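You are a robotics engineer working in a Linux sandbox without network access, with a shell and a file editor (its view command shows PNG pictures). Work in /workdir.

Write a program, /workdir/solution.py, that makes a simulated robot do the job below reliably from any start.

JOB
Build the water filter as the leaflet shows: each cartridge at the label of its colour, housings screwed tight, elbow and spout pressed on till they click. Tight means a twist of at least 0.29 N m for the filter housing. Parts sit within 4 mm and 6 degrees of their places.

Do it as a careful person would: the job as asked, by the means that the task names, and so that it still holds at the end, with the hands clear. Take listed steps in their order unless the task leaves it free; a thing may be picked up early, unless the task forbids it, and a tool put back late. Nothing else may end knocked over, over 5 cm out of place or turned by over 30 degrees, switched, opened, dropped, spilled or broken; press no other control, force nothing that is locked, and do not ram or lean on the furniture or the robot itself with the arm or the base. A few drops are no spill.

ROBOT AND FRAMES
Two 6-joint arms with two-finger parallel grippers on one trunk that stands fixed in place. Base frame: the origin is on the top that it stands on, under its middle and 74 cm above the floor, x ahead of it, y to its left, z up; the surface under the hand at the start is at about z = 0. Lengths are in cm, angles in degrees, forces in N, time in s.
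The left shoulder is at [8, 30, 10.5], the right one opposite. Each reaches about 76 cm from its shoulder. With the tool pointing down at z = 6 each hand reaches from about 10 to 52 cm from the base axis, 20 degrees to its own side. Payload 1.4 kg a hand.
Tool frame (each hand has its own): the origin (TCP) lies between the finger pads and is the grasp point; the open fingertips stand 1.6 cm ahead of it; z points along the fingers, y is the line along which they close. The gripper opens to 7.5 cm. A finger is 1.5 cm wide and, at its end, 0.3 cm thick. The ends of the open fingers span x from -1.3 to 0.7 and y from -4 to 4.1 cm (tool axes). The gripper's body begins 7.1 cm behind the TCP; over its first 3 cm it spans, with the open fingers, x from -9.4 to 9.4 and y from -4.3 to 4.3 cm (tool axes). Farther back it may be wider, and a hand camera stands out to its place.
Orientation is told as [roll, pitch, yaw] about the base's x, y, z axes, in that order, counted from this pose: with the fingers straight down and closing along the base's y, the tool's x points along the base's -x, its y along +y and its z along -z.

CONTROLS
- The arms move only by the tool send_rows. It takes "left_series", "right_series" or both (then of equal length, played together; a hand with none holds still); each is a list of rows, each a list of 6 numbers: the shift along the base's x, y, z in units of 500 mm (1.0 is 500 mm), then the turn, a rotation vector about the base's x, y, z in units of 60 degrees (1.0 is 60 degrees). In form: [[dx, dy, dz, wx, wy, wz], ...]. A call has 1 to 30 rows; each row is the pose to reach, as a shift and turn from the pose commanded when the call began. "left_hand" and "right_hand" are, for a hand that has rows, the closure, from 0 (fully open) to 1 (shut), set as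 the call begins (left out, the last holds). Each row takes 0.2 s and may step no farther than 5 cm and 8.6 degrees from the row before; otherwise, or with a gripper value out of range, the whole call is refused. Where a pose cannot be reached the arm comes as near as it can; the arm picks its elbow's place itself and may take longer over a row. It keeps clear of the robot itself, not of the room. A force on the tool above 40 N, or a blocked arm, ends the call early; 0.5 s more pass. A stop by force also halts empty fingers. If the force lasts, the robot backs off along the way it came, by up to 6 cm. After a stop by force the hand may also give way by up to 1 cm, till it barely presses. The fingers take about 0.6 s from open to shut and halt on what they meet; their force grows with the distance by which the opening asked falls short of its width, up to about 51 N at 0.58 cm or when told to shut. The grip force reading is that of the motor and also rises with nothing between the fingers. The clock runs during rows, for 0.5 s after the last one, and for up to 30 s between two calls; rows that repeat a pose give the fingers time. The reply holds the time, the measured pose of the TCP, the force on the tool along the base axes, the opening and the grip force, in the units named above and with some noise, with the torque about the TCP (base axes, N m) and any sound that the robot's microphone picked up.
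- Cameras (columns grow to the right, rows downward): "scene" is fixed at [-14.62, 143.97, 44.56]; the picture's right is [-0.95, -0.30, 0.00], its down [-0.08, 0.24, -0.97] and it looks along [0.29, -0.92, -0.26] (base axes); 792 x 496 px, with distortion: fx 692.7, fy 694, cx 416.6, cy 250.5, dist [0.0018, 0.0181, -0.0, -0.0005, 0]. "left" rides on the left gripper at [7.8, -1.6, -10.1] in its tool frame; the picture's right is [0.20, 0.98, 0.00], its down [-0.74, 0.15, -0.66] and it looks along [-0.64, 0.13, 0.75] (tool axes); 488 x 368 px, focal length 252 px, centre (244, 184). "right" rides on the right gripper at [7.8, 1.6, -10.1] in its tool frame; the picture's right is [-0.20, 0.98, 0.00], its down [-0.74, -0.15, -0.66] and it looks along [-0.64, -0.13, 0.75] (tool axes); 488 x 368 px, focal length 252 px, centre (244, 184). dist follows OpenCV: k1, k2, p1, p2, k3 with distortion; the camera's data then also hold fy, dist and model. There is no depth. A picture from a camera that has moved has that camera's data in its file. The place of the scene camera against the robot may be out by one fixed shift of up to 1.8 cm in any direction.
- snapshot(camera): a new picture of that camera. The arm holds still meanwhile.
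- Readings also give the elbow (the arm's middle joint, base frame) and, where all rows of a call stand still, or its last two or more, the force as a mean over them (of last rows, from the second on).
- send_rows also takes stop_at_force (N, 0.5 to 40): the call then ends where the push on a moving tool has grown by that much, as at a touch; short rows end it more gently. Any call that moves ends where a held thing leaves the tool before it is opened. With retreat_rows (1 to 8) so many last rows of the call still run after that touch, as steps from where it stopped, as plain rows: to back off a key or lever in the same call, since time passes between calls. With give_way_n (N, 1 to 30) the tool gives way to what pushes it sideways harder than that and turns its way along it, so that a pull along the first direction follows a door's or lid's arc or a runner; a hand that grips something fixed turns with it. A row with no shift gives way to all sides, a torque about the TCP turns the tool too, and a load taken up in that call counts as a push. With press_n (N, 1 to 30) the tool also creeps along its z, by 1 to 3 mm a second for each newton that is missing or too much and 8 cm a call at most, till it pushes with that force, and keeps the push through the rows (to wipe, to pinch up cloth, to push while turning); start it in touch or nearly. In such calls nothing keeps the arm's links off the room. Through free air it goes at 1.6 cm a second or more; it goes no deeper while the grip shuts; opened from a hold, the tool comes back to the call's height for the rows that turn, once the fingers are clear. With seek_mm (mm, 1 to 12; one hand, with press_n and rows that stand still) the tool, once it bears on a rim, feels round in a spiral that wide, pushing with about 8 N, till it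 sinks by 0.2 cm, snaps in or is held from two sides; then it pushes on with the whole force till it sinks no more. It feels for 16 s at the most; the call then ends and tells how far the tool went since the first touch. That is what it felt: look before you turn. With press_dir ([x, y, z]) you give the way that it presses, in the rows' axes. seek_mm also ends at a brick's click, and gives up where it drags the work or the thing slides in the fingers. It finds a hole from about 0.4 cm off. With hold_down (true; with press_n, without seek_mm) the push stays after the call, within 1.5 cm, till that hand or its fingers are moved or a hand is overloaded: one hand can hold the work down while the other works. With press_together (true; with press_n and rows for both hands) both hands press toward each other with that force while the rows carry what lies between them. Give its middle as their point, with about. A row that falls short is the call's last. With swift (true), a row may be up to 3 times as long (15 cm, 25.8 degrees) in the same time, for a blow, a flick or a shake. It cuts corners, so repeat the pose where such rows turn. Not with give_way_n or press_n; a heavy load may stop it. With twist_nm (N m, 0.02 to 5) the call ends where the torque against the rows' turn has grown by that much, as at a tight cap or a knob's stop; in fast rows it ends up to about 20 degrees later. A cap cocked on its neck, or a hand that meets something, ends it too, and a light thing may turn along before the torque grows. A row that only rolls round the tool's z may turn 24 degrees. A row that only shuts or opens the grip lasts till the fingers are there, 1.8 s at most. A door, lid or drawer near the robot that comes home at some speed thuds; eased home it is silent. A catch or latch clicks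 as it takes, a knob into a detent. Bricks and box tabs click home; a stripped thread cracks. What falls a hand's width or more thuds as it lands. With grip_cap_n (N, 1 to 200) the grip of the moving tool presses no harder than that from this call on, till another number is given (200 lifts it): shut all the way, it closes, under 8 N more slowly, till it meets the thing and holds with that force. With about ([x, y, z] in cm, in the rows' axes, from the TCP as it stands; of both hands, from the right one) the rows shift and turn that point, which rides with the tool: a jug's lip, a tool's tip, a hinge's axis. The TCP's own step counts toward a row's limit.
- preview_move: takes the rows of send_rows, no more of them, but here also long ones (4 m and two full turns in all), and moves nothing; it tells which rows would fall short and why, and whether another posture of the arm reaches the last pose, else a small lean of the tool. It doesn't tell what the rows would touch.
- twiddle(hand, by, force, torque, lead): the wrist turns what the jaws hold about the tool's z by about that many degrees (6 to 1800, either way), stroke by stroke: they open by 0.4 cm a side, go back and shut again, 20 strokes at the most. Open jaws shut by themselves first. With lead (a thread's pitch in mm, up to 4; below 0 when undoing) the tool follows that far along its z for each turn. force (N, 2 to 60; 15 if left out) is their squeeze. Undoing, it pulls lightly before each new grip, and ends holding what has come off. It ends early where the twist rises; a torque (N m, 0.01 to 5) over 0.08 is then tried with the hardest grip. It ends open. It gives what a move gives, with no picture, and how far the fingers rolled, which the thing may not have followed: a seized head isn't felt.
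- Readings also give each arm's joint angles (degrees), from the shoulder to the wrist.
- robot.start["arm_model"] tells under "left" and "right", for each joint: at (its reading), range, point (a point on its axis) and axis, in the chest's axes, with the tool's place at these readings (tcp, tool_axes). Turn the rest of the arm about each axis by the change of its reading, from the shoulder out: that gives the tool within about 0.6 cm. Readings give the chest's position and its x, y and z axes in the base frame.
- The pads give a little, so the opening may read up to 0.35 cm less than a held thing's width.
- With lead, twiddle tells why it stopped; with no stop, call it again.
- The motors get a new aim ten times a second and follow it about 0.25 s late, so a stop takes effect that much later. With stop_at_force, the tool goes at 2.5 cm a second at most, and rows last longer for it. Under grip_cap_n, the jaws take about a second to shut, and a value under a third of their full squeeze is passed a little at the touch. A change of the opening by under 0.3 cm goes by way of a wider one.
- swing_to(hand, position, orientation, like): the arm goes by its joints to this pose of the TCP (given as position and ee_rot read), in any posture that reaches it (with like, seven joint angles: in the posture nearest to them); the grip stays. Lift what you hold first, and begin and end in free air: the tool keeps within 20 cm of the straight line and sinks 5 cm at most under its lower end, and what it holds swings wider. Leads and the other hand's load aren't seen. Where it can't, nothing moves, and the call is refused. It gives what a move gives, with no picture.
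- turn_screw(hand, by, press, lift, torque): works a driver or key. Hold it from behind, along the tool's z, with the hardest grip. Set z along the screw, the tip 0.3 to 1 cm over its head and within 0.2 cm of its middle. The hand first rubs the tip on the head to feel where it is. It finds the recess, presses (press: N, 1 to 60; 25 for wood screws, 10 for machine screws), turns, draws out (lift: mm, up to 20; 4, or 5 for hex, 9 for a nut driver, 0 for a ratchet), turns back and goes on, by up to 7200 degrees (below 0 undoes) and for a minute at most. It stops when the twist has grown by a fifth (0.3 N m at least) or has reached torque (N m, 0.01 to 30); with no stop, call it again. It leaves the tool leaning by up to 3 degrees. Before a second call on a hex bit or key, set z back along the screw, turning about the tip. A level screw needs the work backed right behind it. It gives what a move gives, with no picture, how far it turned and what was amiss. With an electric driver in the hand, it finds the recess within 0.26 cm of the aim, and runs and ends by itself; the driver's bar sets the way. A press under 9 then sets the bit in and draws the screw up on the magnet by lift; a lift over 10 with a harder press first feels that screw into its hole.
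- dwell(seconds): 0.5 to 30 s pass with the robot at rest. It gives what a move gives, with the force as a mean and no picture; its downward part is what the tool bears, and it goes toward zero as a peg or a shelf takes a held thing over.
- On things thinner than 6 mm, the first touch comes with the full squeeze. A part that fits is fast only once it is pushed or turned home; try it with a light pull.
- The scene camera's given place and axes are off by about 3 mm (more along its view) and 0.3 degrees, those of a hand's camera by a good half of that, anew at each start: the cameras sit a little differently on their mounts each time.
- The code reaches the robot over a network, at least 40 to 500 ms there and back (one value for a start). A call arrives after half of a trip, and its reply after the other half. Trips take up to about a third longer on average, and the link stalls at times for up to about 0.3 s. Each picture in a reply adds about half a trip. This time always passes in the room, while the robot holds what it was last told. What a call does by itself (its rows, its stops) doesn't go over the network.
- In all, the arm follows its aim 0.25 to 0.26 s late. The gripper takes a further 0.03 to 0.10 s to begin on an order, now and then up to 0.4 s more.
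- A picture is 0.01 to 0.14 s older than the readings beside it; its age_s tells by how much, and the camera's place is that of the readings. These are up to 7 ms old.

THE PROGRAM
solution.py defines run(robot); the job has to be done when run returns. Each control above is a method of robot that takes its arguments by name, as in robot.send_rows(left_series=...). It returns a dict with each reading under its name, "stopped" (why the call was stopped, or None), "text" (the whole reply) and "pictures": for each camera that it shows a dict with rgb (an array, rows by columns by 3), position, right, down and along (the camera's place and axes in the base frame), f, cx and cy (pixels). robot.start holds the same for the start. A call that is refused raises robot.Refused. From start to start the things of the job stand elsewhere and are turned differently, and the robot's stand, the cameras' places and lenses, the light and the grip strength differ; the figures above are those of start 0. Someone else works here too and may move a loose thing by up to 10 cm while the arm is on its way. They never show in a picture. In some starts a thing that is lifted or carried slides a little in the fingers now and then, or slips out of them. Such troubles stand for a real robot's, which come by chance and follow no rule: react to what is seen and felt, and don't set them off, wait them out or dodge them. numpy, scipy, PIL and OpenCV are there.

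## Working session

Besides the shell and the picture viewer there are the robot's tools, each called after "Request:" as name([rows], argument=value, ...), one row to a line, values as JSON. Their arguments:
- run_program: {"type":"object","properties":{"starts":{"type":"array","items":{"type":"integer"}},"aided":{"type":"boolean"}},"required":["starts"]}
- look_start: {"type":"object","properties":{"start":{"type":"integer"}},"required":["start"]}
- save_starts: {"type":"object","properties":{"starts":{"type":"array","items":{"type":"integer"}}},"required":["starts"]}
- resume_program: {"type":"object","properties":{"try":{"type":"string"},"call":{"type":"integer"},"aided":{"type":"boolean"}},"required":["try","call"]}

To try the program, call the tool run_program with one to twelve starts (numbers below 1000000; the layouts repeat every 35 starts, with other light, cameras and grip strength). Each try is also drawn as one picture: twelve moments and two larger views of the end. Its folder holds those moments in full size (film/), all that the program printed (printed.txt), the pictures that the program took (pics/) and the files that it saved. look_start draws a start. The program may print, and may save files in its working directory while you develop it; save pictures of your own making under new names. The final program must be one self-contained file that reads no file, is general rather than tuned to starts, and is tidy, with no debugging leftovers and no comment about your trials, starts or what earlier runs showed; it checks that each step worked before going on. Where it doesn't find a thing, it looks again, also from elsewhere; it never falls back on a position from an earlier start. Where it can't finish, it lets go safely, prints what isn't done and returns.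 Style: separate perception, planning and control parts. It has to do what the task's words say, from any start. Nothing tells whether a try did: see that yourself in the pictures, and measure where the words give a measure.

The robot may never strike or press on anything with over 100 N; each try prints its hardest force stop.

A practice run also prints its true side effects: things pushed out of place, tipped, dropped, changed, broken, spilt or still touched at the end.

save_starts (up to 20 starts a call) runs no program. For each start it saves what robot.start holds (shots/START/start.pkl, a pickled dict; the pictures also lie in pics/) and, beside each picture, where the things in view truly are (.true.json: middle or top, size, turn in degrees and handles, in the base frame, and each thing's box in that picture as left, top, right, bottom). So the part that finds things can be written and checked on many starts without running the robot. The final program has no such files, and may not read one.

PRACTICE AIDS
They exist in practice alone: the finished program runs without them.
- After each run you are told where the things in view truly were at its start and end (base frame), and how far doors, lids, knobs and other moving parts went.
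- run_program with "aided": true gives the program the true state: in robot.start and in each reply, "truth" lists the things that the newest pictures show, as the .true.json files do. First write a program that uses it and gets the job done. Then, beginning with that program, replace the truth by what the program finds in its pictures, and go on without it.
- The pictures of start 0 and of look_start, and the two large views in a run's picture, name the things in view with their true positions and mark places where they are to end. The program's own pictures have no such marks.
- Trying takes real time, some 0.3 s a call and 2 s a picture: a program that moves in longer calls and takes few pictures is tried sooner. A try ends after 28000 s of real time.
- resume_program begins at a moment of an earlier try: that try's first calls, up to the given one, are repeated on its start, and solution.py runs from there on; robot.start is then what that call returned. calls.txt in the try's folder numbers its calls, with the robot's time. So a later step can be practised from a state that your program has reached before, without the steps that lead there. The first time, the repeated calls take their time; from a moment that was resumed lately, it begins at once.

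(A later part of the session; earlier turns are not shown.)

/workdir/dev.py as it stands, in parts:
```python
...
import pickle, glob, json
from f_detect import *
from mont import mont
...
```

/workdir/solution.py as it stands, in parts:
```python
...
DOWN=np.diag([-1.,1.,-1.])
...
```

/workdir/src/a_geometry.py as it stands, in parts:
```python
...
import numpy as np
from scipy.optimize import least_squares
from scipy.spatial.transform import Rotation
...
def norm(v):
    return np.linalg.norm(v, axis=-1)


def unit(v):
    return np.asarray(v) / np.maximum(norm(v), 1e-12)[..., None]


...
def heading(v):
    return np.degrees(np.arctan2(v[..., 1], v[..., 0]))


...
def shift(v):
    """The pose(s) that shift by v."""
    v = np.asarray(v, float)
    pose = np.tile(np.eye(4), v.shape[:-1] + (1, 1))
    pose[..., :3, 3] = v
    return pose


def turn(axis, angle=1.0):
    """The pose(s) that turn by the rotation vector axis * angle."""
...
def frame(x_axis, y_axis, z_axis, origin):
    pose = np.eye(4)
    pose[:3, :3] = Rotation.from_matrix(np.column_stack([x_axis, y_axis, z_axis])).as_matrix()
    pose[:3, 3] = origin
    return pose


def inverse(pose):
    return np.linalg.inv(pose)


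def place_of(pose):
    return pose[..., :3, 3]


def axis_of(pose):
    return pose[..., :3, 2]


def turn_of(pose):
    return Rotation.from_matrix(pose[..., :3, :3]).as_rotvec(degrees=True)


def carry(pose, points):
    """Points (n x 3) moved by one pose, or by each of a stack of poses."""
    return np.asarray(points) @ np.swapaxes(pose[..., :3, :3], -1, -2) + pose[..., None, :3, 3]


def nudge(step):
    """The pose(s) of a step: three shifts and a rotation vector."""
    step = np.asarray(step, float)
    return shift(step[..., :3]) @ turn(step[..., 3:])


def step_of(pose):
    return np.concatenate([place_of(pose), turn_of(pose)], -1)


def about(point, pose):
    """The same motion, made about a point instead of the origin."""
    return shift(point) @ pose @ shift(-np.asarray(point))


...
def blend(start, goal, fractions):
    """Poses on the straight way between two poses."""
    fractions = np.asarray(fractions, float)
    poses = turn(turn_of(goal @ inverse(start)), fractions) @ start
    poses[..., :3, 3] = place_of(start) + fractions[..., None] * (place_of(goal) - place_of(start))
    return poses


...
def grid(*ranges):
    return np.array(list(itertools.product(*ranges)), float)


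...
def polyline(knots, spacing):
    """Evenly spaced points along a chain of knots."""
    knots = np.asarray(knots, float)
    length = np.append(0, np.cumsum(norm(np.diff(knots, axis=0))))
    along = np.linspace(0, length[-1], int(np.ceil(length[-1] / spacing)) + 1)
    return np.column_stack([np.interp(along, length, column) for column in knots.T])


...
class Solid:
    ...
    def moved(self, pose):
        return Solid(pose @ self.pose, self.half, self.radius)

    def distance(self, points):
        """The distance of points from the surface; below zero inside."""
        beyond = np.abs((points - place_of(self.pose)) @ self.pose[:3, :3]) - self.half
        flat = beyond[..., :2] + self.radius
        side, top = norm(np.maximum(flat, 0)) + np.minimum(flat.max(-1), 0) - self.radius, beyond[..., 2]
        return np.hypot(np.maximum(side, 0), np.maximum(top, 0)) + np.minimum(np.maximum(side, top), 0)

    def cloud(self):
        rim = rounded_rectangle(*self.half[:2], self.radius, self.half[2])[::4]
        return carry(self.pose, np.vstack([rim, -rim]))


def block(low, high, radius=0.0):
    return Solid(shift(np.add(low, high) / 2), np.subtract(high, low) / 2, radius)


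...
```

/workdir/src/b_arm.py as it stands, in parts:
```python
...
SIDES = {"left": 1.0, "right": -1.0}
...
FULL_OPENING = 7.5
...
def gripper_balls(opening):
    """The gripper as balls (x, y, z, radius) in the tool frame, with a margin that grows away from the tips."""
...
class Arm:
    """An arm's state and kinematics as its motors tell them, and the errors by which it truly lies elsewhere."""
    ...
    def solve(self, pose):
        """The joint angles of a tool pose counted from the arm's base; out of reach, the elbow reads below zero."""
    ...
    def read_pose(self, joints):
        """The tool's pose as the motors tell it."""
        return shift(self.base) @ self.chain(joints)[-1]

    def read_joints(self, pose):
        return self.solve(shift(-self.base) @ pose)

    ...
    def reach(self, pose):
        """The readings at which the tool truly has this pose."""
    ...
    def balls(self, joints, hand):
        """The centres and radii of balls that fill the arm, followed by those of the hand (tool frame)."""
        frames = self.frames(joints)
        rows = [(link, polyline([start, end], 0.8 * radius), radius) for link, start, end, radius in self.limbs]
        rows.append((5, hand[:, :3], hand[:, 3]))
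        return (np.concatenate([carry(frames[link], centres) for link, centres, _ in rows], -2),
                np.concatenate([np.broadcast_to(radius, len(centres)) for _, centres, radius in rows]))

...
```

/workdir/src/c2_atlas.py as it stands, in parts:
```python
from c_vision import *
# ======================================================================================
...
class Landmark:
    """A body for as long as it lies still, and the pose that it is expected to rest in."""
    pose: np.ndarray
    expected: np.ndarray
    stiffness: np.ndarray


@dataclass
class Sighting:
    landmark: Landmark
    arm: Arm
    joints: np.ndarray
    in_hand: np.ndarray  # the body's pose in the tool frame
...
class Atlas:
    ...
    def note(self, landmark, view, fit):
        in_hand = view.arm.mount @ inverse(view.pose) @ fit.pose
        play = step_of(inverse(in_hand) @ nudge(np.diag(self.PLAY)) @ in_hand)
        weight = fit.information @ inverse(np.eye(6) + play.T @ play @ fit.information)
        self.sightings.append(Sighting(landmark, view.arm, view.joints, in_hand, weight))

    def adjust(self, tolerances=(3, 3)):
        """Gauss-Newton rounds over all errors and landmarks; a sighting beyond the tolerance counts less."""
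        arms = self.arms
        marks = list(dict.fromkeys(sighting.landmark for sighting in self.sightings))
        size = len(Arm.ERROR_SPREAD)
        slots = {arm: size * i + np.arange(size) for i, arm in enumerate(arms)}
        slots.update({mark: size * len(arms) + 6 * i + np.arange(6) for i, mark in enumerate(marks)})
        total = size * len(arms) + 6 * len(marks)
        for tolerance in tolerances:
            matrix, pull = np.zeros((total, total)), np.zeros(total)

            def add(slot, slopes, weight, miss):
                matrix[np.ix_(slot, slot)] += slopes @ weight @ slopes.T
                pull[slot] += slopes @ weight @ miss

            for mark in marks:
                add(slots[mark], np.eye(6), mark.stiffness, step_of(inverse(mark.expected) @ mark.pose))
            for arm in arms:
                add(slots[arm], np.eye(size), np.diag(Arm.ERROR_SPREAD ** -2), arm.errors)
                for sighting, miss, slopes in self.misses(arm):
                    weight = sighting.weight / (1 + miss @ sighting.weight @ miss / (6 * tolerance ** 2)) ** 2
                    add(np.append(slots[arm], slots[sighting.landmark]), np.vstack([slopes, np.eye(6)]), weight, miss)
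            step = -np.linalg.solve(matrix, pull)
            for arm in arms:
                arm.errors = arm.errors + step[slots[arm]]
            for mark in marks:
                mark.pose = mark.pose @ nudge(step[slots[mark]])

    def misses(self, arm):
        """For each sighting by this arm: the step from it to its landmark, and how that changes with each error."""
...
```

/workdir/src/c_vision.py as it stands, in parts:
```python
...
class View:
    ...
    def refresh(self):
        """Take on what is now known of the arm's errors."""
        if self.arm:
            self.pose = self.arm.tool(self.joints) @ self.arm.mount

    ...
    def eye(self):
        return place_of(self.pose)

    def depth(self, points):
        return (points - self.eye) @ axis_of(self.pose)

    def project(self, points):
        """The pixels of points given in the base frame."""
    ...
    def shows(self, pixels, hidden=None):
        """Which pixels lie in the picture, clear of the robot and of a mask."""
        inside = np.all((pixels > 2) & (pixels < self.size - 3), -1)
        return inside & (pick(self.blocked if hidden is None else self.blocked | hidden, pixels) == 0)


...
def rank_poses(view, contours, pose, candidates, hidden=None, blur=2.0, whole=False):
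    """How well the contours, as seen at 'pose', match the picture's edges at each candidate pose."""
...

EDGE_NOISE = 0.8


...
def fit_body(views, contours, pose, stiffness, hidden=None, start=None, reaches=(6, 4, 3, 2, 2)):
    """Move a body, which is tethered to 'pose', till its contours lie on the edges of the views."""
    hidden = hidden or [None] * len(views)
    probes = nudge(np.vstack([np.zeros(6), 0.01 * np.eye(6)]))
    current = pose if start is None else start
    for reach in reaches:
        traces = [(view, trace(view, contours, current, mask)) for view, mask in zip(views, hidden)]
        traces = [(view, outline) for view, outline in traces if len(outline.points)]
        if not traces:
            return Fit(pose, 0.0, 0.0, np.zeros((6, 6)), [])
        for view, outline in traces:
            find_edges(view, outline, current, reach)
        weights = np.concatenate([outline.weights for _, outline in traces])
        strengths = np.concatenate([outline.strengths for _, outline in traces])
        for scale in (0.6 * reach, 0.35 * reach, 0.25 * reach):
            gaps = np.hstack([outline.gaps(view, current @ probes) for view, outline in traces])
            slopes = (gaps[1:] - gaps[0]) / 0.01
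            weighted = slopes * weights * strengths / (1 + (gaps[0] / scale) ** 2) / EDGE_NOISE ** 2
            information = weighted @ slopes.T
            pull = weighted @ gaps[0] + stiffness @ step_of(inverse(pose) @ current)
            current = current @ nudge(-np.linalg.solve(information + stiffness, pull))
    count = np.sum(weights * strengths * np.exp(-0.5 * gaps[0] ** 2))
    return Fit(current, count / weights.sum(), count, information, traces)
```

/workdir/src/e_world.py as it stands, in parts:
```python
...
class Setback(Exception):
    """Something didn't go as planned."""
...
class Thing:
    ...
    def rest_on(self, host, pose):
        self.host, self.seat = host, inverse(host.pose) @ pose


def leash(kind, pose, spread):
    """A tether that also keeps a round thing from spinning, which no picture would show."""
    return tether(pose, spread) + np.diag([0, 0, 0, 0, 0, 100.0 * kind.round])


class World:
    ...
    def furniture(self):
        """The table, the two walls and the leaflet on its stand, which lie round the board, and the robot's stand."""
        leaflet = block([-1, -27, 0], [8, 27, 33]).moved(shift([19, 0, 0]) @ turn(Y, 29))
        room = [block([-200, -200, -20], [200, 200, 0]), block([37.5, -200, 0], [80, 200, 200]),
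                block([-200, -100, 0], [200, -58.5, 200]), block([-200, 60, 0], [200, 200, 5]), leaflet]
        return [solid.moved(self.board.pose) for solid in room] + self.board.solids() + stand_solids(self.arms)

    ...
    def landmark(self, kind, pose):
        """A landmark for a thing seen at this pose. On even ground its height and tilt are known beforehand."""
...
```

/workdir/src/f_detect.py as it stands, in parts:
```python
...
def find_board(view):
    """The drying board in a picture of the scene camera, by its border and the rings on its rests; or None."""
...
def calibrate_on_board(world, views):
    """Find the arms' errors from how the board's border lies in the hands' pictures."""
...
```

View /workdir/v/a.png

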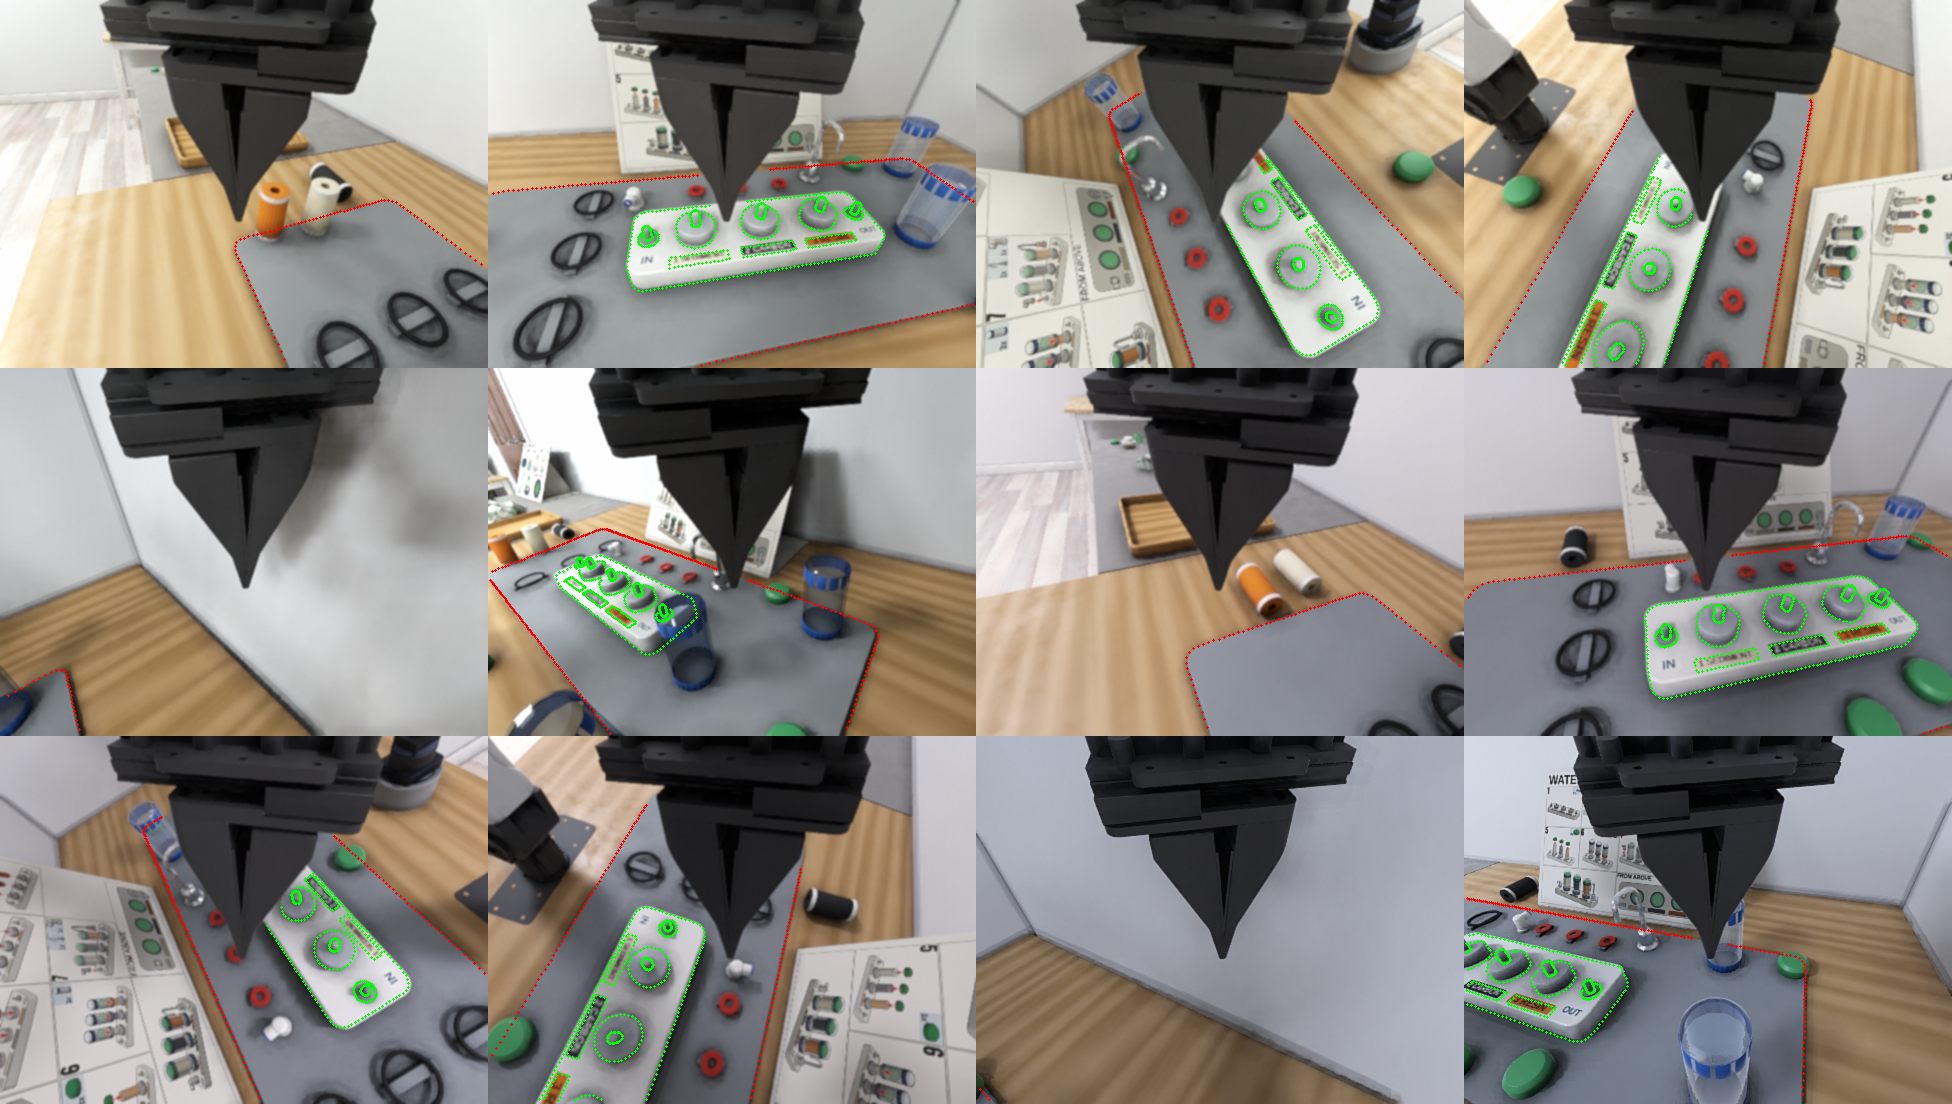

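```bash
cd /workdir && python - <<'E'
s=open('src/c_vision.py').read()
a=s.index("        for scale in (0.6 * reach"); b=s.index("    count = np.sum(weights * strengths * np.exp")
s=s[:a]+'''        for scale in (0.6 * reach, 0.35 * reach, 0.25 * reach):
            gaps = np.hstack([outline.gaps(view, current @ probes) for view, outline in traces])
            slopes = (gaps[1:] - gaps[0]) / 0.01
            trust = weights * strengths / (1 + (gaps[0] / max(scale, 0.7)) ** 2) / EDGE_NOISE ** 2
            weighted = (slopes - (slopes @ trust / (trust.sum() + EDGE_SWELL ** -2))[:, None]) * trust
            information = weighted @ slopes.T
            pull = weighted @ gaps[0] + stiffness @ step_of(inverse(pose) @ current)
            current = current @ nudge(-np.linalg.solve(information + stiffness, pull))
'''+s[b:]
s=s.replace("EDGE_NOISE = 0.8\n","EDGE_NOISE = 0.8  # pixels\nEDGE_SWELL = 0.4  # blur and shade move all of a body's edges out or in by about so many pixels\n")
open('src/c_vision.py','w').write(s)
s=open('src/c2_atlas.py').read()
s=s.replace('''    stiffness: np.ndarray


@dataclass
class Sighting''','''    stiffness: np.ndarray

    def __post_init__(self):
        self.covariance = inverse(self.stiffness)


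@dataclass
class Sighting''')
s=s.replace('''                mark.pose = mark.pose @ nudge(step[slots[mark]])
''','''                mark.pose = mark.pose @ nudge(step[slots[mark]])
                mark.covariance = inverse(matrix[np.ix_(slots[mark], slots[mark])])
''')
open('src/c2_atlas.py','w').write(s)
E
cat > src/g_track.py <<'E'
from f_detect import *
# ======================================================================================
# Perception 5: following known things from picture to picture
# ======================================================================================


def convincing(fit, kind):
    return fit.support > 0.5 and fit.count > (60 if kind is MANIFOLD else 10)


def refit(world, view, thing, pose, stiffness, wander):
    """Fit a thing near a pose; if that fails, also from the best-looking places up to 'wander' away."""
    contours, hidden = thing.kind.contours, world.hidden(view, thing)
    fit = fit_body([view], contours, pose, stiffness, [hidden])
    if fit.traces and fit.support < 0.7 and wander:
        steps = np.linspace(-wander, wander, 15)
        candidates = shift(grid(steps, steps, [0])) @ pose
        for i in np.argsort(-rank_poses(view, contours, pose, candidates, hidden))[:2]:
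            other = fit_body([view], contours, candidates[i], stiffness, [hidden])
            if other.count > 1.15 * fit.count:
                fit = other
    return fit


def sight(world, view, thing):
    """Look for a resting thing near its known place. If it is seen, its pose becomes the one that this view tells."""
    mark = thing.host
    view.refresh()
    doubt = mark.covariance + inverse(leash(thing.kind, mark.pose, [0.25, 0.25, 0.12, 0.3, 0.3, 0.5]))
    fit = refit(world, view, thing, mark.pose, inverse(doubt), 1.5)
    if not convincing(fit, thing.kind):
        return None
    step = step_of(inverse(mark.pose) @ fit.pose)
    if step @ inverse(doubt) @ step > 5:
        mark = world.landmark(thing.kind, fit.pose)
    in_camera = inverse(view.pose) @ fit.pose
    world.atlas.note(mark, view, fit)
    world.atlas.adjust()
    view.refresh()
    thing.rest_on(mark, view.pose @ in_camera)
    return fit


def sight_held(world, view, thing):
    """Find how a thing sits in the fingers."""
    across = unit(np.cross(Y, axis_of(thing.seat)))
    grip = frame(across, np.cross(axis_of(thing.seat), across), axis_of(thing.seat), [0, 0, 0])
    stiffness = leash(thing.kind, inverse(grip) @ thing.seat, [0.3, 0.25, 0.08, 1.0, 2.0, 3.0])
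    view.refresh()
    fit = refit(world, view, thing, thing.pose, stiffness, 1.0)
    if not convincing(fit, thing.kind):
        return None
    thing.rest_on(view.arm, fit.pose)
    return fit


def chart(world, views, things):
    """Add what the views show of these resting things to the atlas."""
    earlier = list(world.atlas.sightings)
    for reaches in ((6, 4, 3), (3, 2)):
        world.atlas.sightings = list(earlier)
        for view, thing in itertools.product(views, things):
            mark = thing.host
            if norm(thing.middle - view.eye) > 55 or view.depth(thing.middle) < 5:
                continue
            if thing.kind is not MANIFOLD and not view.shows(view.project(thing.middle)):
                continue
            doubt = mark.covariance + inverse(leash(thing.kind, mark.pose, [0.3, 0.3, 0.2, 0.5, 0.5, 0.5]))
            fit = fit_body([view], thing.kind.contours, mark.pose, inverse(doubt), [world.hidden(view, thing)],
                           reaches=reaches)
            if convincing(fit, thing.kind):
                world.atlas.note(mark, view, fit)
        world.atlas.adjust((8, 4, 2, 2))
        for view in views:
            view.refresh()
E
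cat > src/h_plan.py <<'E'
from g_track import *
from scipy.sparse.csgraph import dijkstra
# ======================================================================================
# Planning
# ======================================================================================

PARKED = np.array([0.0, -55.0, 110.0, 84.0, 0.0, 0.0])


@dataclass
class Grasp:
    pose: np.ndarray  # of the tool, in the part's frame
    width: float
    cost: float
    standoff: float = 5.0  # the fingers come in along their own direction from so far away

    @property
    def opening(self):
        return min(self.width + 1.6, FULL_OPENING - 0.1)


def pinch(height, tilt, pad, azimuth=0.0, aside=(0.0, 0.0)):
    """The tool pose that puts a point between the pads (tool x, z) on the part's axis, the tool leaning by 'tilt'."""
    return shift([*aside, height]) @ turn(Z, azimuth) @ turn(Y, -tilt) @ DOWN @ shift([-pad[0], 0, -pad[1]])


def tip_grasps(width, middle, lowest, tilts, cost=0.0):
    """Grasps of a flat part at height 'middle', in which the fingertips reach down to 'lowest'."""
    grasps = []
    for tilt in tilts:
        beyond = (middle - lowest - 0.3 * np.sin(np.radians(abs(tilt)))) / np.cos(np.radians(tilt))
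        pad = (0.35 * np.sign(tilt), 1.6 - beyond)
        grasps.append(Grasp(pinch(middle, tilt, pad), width, cost + abs(tilt) / 15))
    return grasps


GRASPS = {
    SEAL: tip_grasps(5.8, 0.25, -0.3, (0, 10, 20, 30, 40)) + tip_grasps(5.8, 0.25, 0.05, [0], 8),
    WASHER: tip_grasps(2.8, 0.22, -0.3, (0, 10, 20, 30, 40)) + tip_grasps(2.8, 0.22, 0.05, [0], 8),
    CAP: tip_grasps(4.6, 0.9, 0.25, (0, 10, 20, 30, 40, 50)),
    HOUSING: [Grasp(pinch(height, tilt, (-0.3, 0.2)), 5.65, tilt / 25 + (9.8 - height) / 2, 5.5)
              for height, tilt in grid((9.8, 7.0), (0, 15, 25, 35, 45, 55, 65)) if height > 9 or tilt > 40],
    ELBOW: [Grasp(pinch(2.1, tilt, (0, 0.6), azimuth), 1.9, abs(tilt) / 30)
            for tilt, azimuth in grid((-30, -20, -10, 0, 15, 30, 40, 50), (0, 180))],
    SPOUT: [Grasp(pinch(10.2, tilt, (-0.2, 0.2), azimuth, (0, -0.2)), 0.8, abs(tilt) / 30)
            for tilt, azimuth in grid((-30, -15, 0, 15, 30, 45), (-90, 90))]}
GRASPS.update({kind: [Grasp(pinch(height, tilt, (-0.3, 0.2)), 3.8, tilt / 15 + (6.5 - height) / 2)
                      for height, tilt in grid((6.5, 5.0), (0, 10, 20, 30, 40, 50, 60, 70)) if height > 6 or tilt > 35]
               for kind in CARTRIDGES})


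@dataclass
class Move:
    """An arm, its grasp, and the part's pose where it is taken and where it is left."""
    arm: Arm
    grasp: Grasp
    source: np.ndarray
    target: np.ndarray
    cost: float


def joint_distance(a, b):
    return norm((a - b) * [1, 1, 0.8, 0.5, 0.5, 0.4])


class Planner:
    def __init__(self, world):
        self.world = world
        self.rng = np.random.default_rng(0)
        self.uncharted = [block([-200, -200, 0], [200, 200, 14.5])]

    def obstacles(self, arm, ignore=None, alone=False):
        """All that an arm must keep off; 'alone' counts on the other arm to make way."""
        solids = self.world.furniture() + self.uncharted
        for thing in self.world.things:
            if thing is not ignore and thing.host is not arm:
                solids += thing.solids()
        for other in self.world.arms:
            if other is not arm and not alone:
                solids += other.solids() + [block([-9.4, -6, -9], [1, 6, 1.6]).moved(other.pose)]
        return solids

    def hand_balls(self, arm, opening):
        """The gripper and what it holds."""
        load = self.world.load(arm)
        clouds = [solid.moved(load.seat).cloud()[::3] for solid in load.kind.solids] if load else []
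        return np.vstack([gripper_balls(opening)] + [np.insert(cloud, 3, 0.2, 1) for cloud in clouds])

    @staticmethod
    def gaps(arm, joints, hand, solids, far=3.0):
        """For each posture and each ball of the arm: its distance from the nearest solid, up to 'far'."""
        centres, radii = arm.balls(joints, hand)
        points, sizes = centres.reshape(-1, 3), np.tile(radii, len(joints))
        low, high = (points.T - sizes - far).copy(), (points.T + sizes + far).copy()
        gaps = np.full(len(points), far)
        for solid in solids:
            middle, extent = place_of(solid.pose), np.abs(solid.pose[:3, :3]) @ solid.half
            near = np.flatnonzero(((low < (middle + extent)[:, None]) & (high > (middle - extent)[:, None])).all(0))
            if len(near):
                gaps[near] = np.minimum(gaps[near], solid.distance(points[near]) - sizes[near])
        return gaps.reshape(len(joints), len(radii)), radii

    def posture_costs(self, arm, tools, opening, solids):
        """The cost of each series of tool poses (series x poses); infinite if one is out of reach or not clear."""
        joints = arm.reach(tools)
        slack = arm.slack(joints).min(1)
        costs = np.full(len(tools), np.inf)
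        able = np.flatnonzero(slack > 0)
        if len(able):
            gaps, radii = self.gaps(arm, joints[able].reshape(-1, 6), gripper_balls(opening), solids)
            gaps = gaps.reshape(len(able), -1, len(radii)).min(1)
            tight = np.clip(1 - gaps / (0.3 + 0.5 * radii), 0, 1)[:, radii > 0.5].max(1)
            first = joints[able, 0]
            stretch = np.maximum(0, 60 - first[:, 2]) / 20 + (first[:, 5] / 110) ** 2 + (first[:, 4] / 60) ** 2
            costs[able] = np.where(gaps.min(1) > 0, 3 * tight + stretch + np.maximum(0, 1 - slack[able] / 3), np.inf)
        return costs

    def options(self, thing, poses, rise):
        """For each arm and grasp: the cost of holding the thing at the best of some poses, and that pose."""
        options = {}
        for arm in self.world.arms:
            solids = self.obstacles(arm, thing, alone=True)
            for i, grasp in enumerate(GRASPS[thing.kind]):
                tools = poses @ grasp.pose
                ways = np.stack([tools, tools @ shift(-Z * grasp.standoff / 2), tools @ shift(-Z * grasp.standoff),
                                 shift(Z * rise / 2) @ tools, shift(Z * rise) @ tools], 1)
                costs = self.posture_costs(arm, ways, grasp.opening, solids) + 4 * np.abs(tools[:, 2, 1])
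                options[arm, i] = costs.min(), poses[costs.argmin()]
        return options

    @staticmethod
    def alike(kind, pose):
        """The poses in which a part would look and serve the same."""
        if not kind.round:
            return pose[None]
        poses = pose @ turn(Z, np.arange(0, 360, 15) + heading(pose[2]))
        if kind in CARTRIDGES and abs(pose[2, 2]) < 0.6:
            poses = np.vstack([poses, poses @ about(Z * kind.height / 2, turn(X, 180))])
        return poses

    @staticmethod
    def best_move(kind, sources, targets):
        moves = [Move(arm, GRASPS[kind][i], source, targets[arm, i][1], cost + targets[arm, i][0] + GRASPS[kind][i].cost)
                 for (arm, i), (cost, source) in sources.items()]
        return min(moves, key=lambda move: move.cost)

    def transfer(self, thing, step):
        """The best way to take a thing straight to its seat."""
        sources = self.options(thing, self.alike(thing.kind, thing.pose), 2.5)
        targets = self.options(thing, self.alike(thing.kind, self.world.manifold.pose @ step.seat), step.entry + 2)
        return self.best_move(thing.kind, sources, targets)

    def strokes(self, housing):
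        """An arm, a grasp, and the first and last angle of the longest easy clockwise stroke round a housing."""
        angles = np.arange(720, 0, -10.0)
        best = (np.inf,)
        for arm in self.world.arms:
            solids = self.obstacles(arm, housing, alone=True)
            for grasp in GRASPS[HOUSING]:
                tools = housing.pose @ turn(Z, angles[:36]) @ grasp.pose
                ways = np.stack([tools, shift(Z * 0.5) @ tools, shift(-Z) @ tools], 1)
                costs = np.tile(self.posture_costs(arm, ways, grasp.width + 1.0, solids), 2)
                for length in range(3, 18):
                    means = np.lib.stride_tricks.sliding_window_view(costs, length + 1).mean(1)
                    first = means.argmin()
                    cost = means[first] + grasp.cost + 30 / length
                    if cost < best[0]:
                        best = (cost, arm, grasp, angles[first], angles[first + length])
        if np.isinf(best[0]):
            raise Setback("no hand can turn the housing")
        return best[1:]

    def route(self, arm, goal, opening):
        """Postures that lead the arm to a goal: up, across and down."""
        solids, hand = self.obstacles(arm), self.hand_balls(arm, opening)

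        def room(joints):
            return np.where(arm.slack(joints) > -3, self.gaps(arm, joints, hand, solids)[0].min(1), -np.inf)

        def raised(joints):
            tool = arm.tool(joints)
            rise = min(17 - carry(tool, hand[:, :3])[:, 2].min(), norm(place_of(arm.pose - arm.tool(goal))[:2]))
            if rise < 1:
                return joints[None]
            way = arm.reach(shift(np.linspace(0, rise, 9)[:, None] * Z) @ tool)
            way[1:, 3] = np.minimum(way[1:, 3], Arm.HIGH[3] - 1)
            rooms = room(way)
            return way[:max(1, np.argmin(np.append(rooms >= min(rooms[0] - 0.1, 1.5), False)))]

        up, down = raised(arm.joints), raised(goal)[::-1]
        for margin, count in ((2.5, 60), (1.5, 120), (0.6, 250)):
            across = self.connect(arm, up[-1], down[0], room, margin, count)
            if across is not None:
                return np.vstack([up, across, down])
        raise Setback("no clear way for the arm")

    def connect(self, arm, start, goal, room, margin, count):
        """The shortest chain of random postures from start to goal that keeps a margin, or None."""
        ends = np.array([start, goal])
        end_rooms, end_places = room(ends), place_of(arm.tool(ends))

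        def free(joints):
            away = norm(place_of(arm.tool(joints))[:, None] - end_places)
            return room(joints) >= np.minimum(margin, (end_rooms - 0.3 + 0.06 * margin * away).min(1))

        if free(polyline(ends, 3.0)).all():
            return ends
        nodes = start + self.rng.uniform(-0.2, 1.2, (count, 1)).clip(0, 1) * (goal - start)
        nodes += self.rng.uniform(0.15, 1, (count, 1)) * self.rng.normal([0, -25, 5, 0, 0, 0], 20, (count, 6))
        nodes = nodes.clip(Arm.LOW, Arm.HIGH)
        nodes = np.vstack([ends, nodes[free(nodes)]])
        lengths = joint_distance(nodes[:, None], nodes) + 3
        checked = set()
        while len(checked) < 2 * count:
            previous = dijkstra(lengths, indices=1, return_predecessors=True)[1]
            if previous[0] < 0:
                break
            chain = [0]
            while chain[-1] != 1:
                chain.append(previous[chain[-1]])
            for edge in set(itertools.pairwise(chain)) - checked:
                checked.add(edge)
                if not free(polyline(nodes[list(edge)], 3.0)).all():
                    lengths[edge] = lengths[edge[::-1]] = np.inf
                    break
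            else:
                return nodes[chain]
        return None

    @staticmethod
    def visibility(view, joints, points, hidden=None):
        """How well the camera of a hand's view would show each point from each posture, from 0 to 1."""
        cameras = view.arm.tool(joints) @ view.arm.mount
        as_now = carry(view.pose @ inverse(cameras), points)
        return view.shows(view.project(as_now), hidden) * np.clip((62 - norm(as_now - view.eye)) / 30, 0, 1)

    def survey(self, views, count):
        """For the arm of each view, postures from which the hands' cameras together cover the table."""
        points = carry(self.world.board.pose, grid(np.arange(-36, 30, 4), np.arange(-48, 55, 4), [2.5]))
        points = points[np.min([solid.distance(points) for solid in self.world.furniture()], 0) > 1]
        postures = np.array([[yaw, shoulder, elbow, 84, lean, roll]
                             for yaw, lean, roll in grid(range(-84, 85, 14), (-20, 0, 20), range(-110, 111, 55))
                             for shoulder, elbow in ((-45, 120), (-25, 100), (-5, 85), (15, 62))])
        postures[:, 0] += self.rng.uniform(-5, 5)
        choices, chosen = {}, {view.arm: [] for view in views}
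        for view in views:
            solids = self.obstacles(view.arm, alone=True)
            clear = postures[self.gaps(view.arm, postures, gripper_balls(0), solids)[0].min(1) > 2.5]
            choices[view.arm] = clear, self.visibility(view, clear, points)
        wanted = np.ones(len(points))
        for _, (arm, (clear, quality)) in itertools.product(range(count), choices.items()):
            novelty = np.min([joint_distance(clear, other) / 50 for other in chosen[arm]] + [np.ones(len(clear))], 0)
            best = np.argmax(quality @ wanted * novelty)
            chosen[arm].append(clear[best])
            wanted *= 1 - 0.6 * quality[best]
        return {arm: min(itertools.permutations(stops),
                         key=lambda order: joint_distance(np.array(order), [arm.joints, *order[:-1]]).sum())
                for arm, stops in chosen.items()}
E
cat > src/i_control.py <<'E'
from h_plan import *
# ======================================================================================
# Control
# ======================================================================================


class Driver:
    """Sends the arms along postures and keeps their readings."""

    FRICTION_LAG = np.array([0.18, 0.42, 0.36, 0.26, 0.28, 0.3])  # by how much each joint trails its command

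    def __init__(self, robot, arms):
        self.robot = robot
        self.arms = arms
        self.lead = {arm: np.zeros(6) for arm in arms}
        self.reply = None
        self.read(robot.start)

    def read(self, reply):
        self.reply = reply
        for arm in self.arms:
            pose = shift(reply[f"{arm.side}_position"])
            pose[:3, :3] = Rotation.from_euler("xyz", reply[f"{arm.side}_ee_rot"], degrees=True).as_matrix()
            arm.joints = arm.read_joints(pose @ DOWN)
            arm.opening = reply[f"{arm.side}_width"]

    def force(self, arm):
        return np.array(self.reply[f"{arm.side}_ft_force"])

    def torque(self, arm):
        return np.array(self.reply[f"{arm.side}_ft_torque"])

    def send(self, arm, poses, start, opening=None, **options):
        """One call whose rows lead from 'start' through the poses. Tells why it stopped, or None."""
        rows = np.hstack([place_of(poses - start) / 50, turn_of(poses @ inverse(start)) / 60])
        options[f"{arm.side}_series"] = rows.tolist()
        if opening is not None:
            options[f"{arm.side}_hand"] = float(np.clip(1 - opening / FULL_OPENING, 0, 1))
        try:
            self.read(self.robot.send_rows(**options))
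        except self.robot.Refused as refusal:
            raise Setback(f"a move was refused: {refusal}") from refusal
        if self.reply["stopped"]:
            self.lead = {each: np.zeros(6) for each in self.arms}
        return self.reply["stopped"]

    def follow(self, arm, way, opening=None, pace=1.0, **options):
        """Go through postures, easing in and out, each joint commanded ahead by its friction lag."""
        way = polyline(np.vstack([arm.joints, way]), 1.0)
        tools = arm.read_pose(way)
        effort = [norm(place_of(tools[1:] - tools[:-1])) / 4.0, np.abs(np.diff(way, axis=0)).max(1) / 8.0,
                  norm(turn_of(tools[1:] @ inverse(tools[:-1]))) / 7.0]
        effort = np.append(0, np.cumsum(np.max(effort, 0))) / pace
        count = int(effort[-1] + min(3.0, 1 + 2 * effort[-1]))
        speeds = np.minimum(3, np.minimum(np.arange(count) + 1, count - np.arange(count)))
        rows = np.column_stack([np.interp(np.cumsum(speeds) / speeds.sum() * effort[-1], effort, j) for j in way.T])
        for chunk in np.array_split(rows, (count + 23) // 24):
            start = arm.read_pose(arm.joints + self.lead[arm])
            commands = []
            for row, change in zip(chunk, np.diff(chunk, axis=0, prepend=[arm.joints])):
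                self.lead[arm] = np.clip(self.lead[arm] + 3 * change, -self.FRICTION_LAG, self.FRICTION_LAG)
                commands.append(row + self.lead[arm])
            if self.send(arm, arm.read_pose(np.array(commands)), start, opening, **options):
                break
        return self.reply["stopped"]

    def travel(self, arm, way, opening=None, pace=1.0):
        """Follow postures through free air."""
        if self.follow(arm, way, opening, pace):
            raise Setback(f"the {arm.side} arm was stopped: {self.reply['stopped']}")

    @staticmethod
    def line(arm, goal):
        """The postures on the straight way to a tool pose."""
        way = arm.reach(blend(arm.pose, goal, np.linspace(0.1, 1, 10)))
        if arm.slack(way).min() < -6:
            raise Setback("a pose is out of reach")
        return way.clip(Arm.LOW - 1.2, Arm.HIGH + 1.2)

    def glide(self, arm, goal, opening=None, pace=0.5):
        self.travel(arm, self.line(arm, goal), opening, pace)

    def settle(self, arm, goal, tolerance=0.08, point=(0, 0, 0)):
        """Go to a tool pose and correct by the readings till a point of the tool is within a tolerance."""
        for _ in range(5):
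            if norm(carry(arm.pose, [point]) - carry(goal, [point]))[0] < tolerance:
                break
            self.glide(arm, goal, pace=0.3)

    def grip(self, arm, opening, **options):
        self.send(arm, shift(np.zeros((3, 3))), np.eye(4), opening, **options)

    def push(self, arm, way, rows=1, **options):
        """Shift the command, whatever the arm has made of the last one."""
        return self.send(arm, shift(np.linspace(0, 1, rows + 1)[1:, None] * way), np.eye(4), **options)
E
cat > src/j_task.py <<'E'
from i_control import *
# ======================================================================================
# The job
# ======================================================================================

SQUEEZE = {SEAL: 15, WASHER: 15, CAP: 20, HOUSING: 200, ELBOW: 200, SPOUT: 200, **dict.fromkeys(CARTRIDGES, 30)}


class Builder:
    def __init__(self, robot):
        self.robot = robot
        chest = np.array(robot.start["chest position"])
        models = robot.start["arm_model"]
        self.arms = [Arm(side, chest + [*models[side]["point"][0][:2], models[side]["point"][1][2]]) for side in SIDES]
        self.world = World(self.arms)
        self.planner = Planner(self.world)
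        self.driver = Driver(robot, self.arms)

    def view(self, arm=None):
        camera = arm.side if arm else "scene"
        return self.world.view(self.robot.snapshot(camera=camera)["pictures"][camera], arm)

    def go(self, arm, joints, opening=None):
        way = self.planner.route(arm, joints, max(arm.opening, opening or 0))
        self.driver.travel(arm, way, opening, 0.8 if self.world.load(arm) else 1.0)

    def make_way(self, arm):
        for other in self.arms:
            if other is not arm and joint_distance(other.joints, PARKED) > 5:
                self.go(other, PARKED)

    def survey(self):
        world = self.world
        world.board = find_board(world.view(self.robot.start["pictures"]["scene"]))
        for arm in self.arms:
            self.go(arm, PARKED)
            self.driver.grip(arm, 0.3)
        views = []
        for arm, stops in self.planner.survey([self.view(arm) for arm in self.arms], 6).items():
            self.make_way(arm)
            for joints in stops:
                self.go(arm, joints)
                views.append(self.view(arm))
        calibrate_on_board(world, views)
        self.detect(views)
        chart(world, views, world.things)
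        self.planner.uncharted = []

    def pick(self, thing, move):
        arm, grasp, driver = move.arm, move.grasp, self.driver
        hold = inverse(thing.pose) @ move.source
        self.make_way(arm)
        self.go(arm, arm.reach(move.source @ grasp.pose @ shift(-Z * grasp.standoff)), grasp.opening)
        for back in (1.0, 0.0):
            if not sight(self.world, self.view(arm), thing):
                raise Setback(f"the {thing.kind.name} isn't where it was")
            driver.settle(arm, thing.pose @ hold @ grasp.pose @ shift(-Z * back), 0.08 + 0.3 * back)
        sight(self.world, self.view(arm), thing)
        driver.grip(arm, 0.0, grip_cap_n=SQUEEZE[thing.kind])
        seat = inverse(arm.pose) @ thing.pose @ hold
        seat[1, 3] = 0
        thing.host, thing.seat = arm, seat
        driver.glide(arm, shift(Z * 2.5) @ arm.pose, pace=0.3)
        if abs(arm.opening - grasp.width) > 0.6 or not sight_held(self.world, self.view(arm), thing):
            raise Setback(f"the {thing.kind.name} isn't in the fingers")
E
cat > build.py <<'E'
import sys,re,glob
names=[f for f in sorted(glob.glob('src/*.py'),key=lambda f:f.replace('c_vision','c1'))]
mods=[f[4:-3] for f in names]
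out=[]
for f in names+sys.argv[1:]:
    s=open(f).read()
    s=''.join(l for l in s.splitlines(True) if not any(l.startswith(f'from {m} import') for m in mods))
    out.append(s.strip('\n'))
open('solution.py','w').write('\n\n\n'.join(out)+'\n')
compile(open('solution.py').read(),'solution.py','exec')
E
sed -i '/^from scipy.sparse.csgraph/d' src/h_plan.py; sed -i 's/^from scipy.optimize import least_squares/from scipy.sparse.csgraph import dijkstra/' src/a_geometry.py; sed -i 's/from f_detect import/from j_task import/' dev.py
python - <<'E'
import json
for s in (0,15,7,13):
    for t in json.load(open(f'/workdir/shots/{s}/pics/000_scene.true.json'))['things']:
        if t['tilt']: print(s,t)
E
```

```text
0 {'name': 'black filter cartridge', 'centre': [41.7, 63.4, 1.9], 'size': [3.8, 3.8, 8.0], 'yaw': 0.0, 'tilt': 90, 'foot_top_z': [-0.6, 4.4], 'box': [182, 354, 236, 401]}
0 {'name': 'filter housing', 'centre': [17.3, -8.6, 6.1], 'size': [5.6, 5.6, 11.4], 'yaw': -75.0, 'tilt': 9, 'foot_top_z': [-0.1, 12.3], 'box': [481, 218, 497, 240]}
15 {'name': 'black filter cartridge', 'centre': [46.2, 62.3, 1.9], 'size': [3.8, 3.8, 8.0], 'yaw': 161.0, 'tilt': 90, 'foot_top_z': [-0.8, 4.5]}
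15 {'name': 'centring cap', 'centre': [46.3, -17.3, 1.6], 'size': [4.6, 4.6, 1.8], 'yaw': 114.0, 'tilt': 18, 'foot_top_z': [-0.2, 3.3], 'box': [591, 272, 622, 298]}
15 {'name': 'filter housing', 'centre': [11.9, -11.6, 6.1], 'size': [5.6, 5.6, 11.4], 'yaw': 128.0, 'tilt': 8, 'foot_top_z': [-0.2, 12.3], 'box': [420, 375, 465, 436]}
7 {'name': 'black filter cartridge', 'centre': [50.4, 43.5, 1.9], 'size': [3.8, 3.8, 8.0], 'yaw': 172.0, 'tilt': 90, 'foot_top_z': [-0.8, 4.5], 'box': [204, 164, 237, 181]}
13 {'name': 'filter manifold', 'centre': [16.0, 6.9, 4.1], 'size': [33.0, 10.4, 6.8], 'yaw': -96.0, 'tilt': 4, 'foot_top_z': [0.1, 8.1], 'box': [247, 256, 454, 371]}
```

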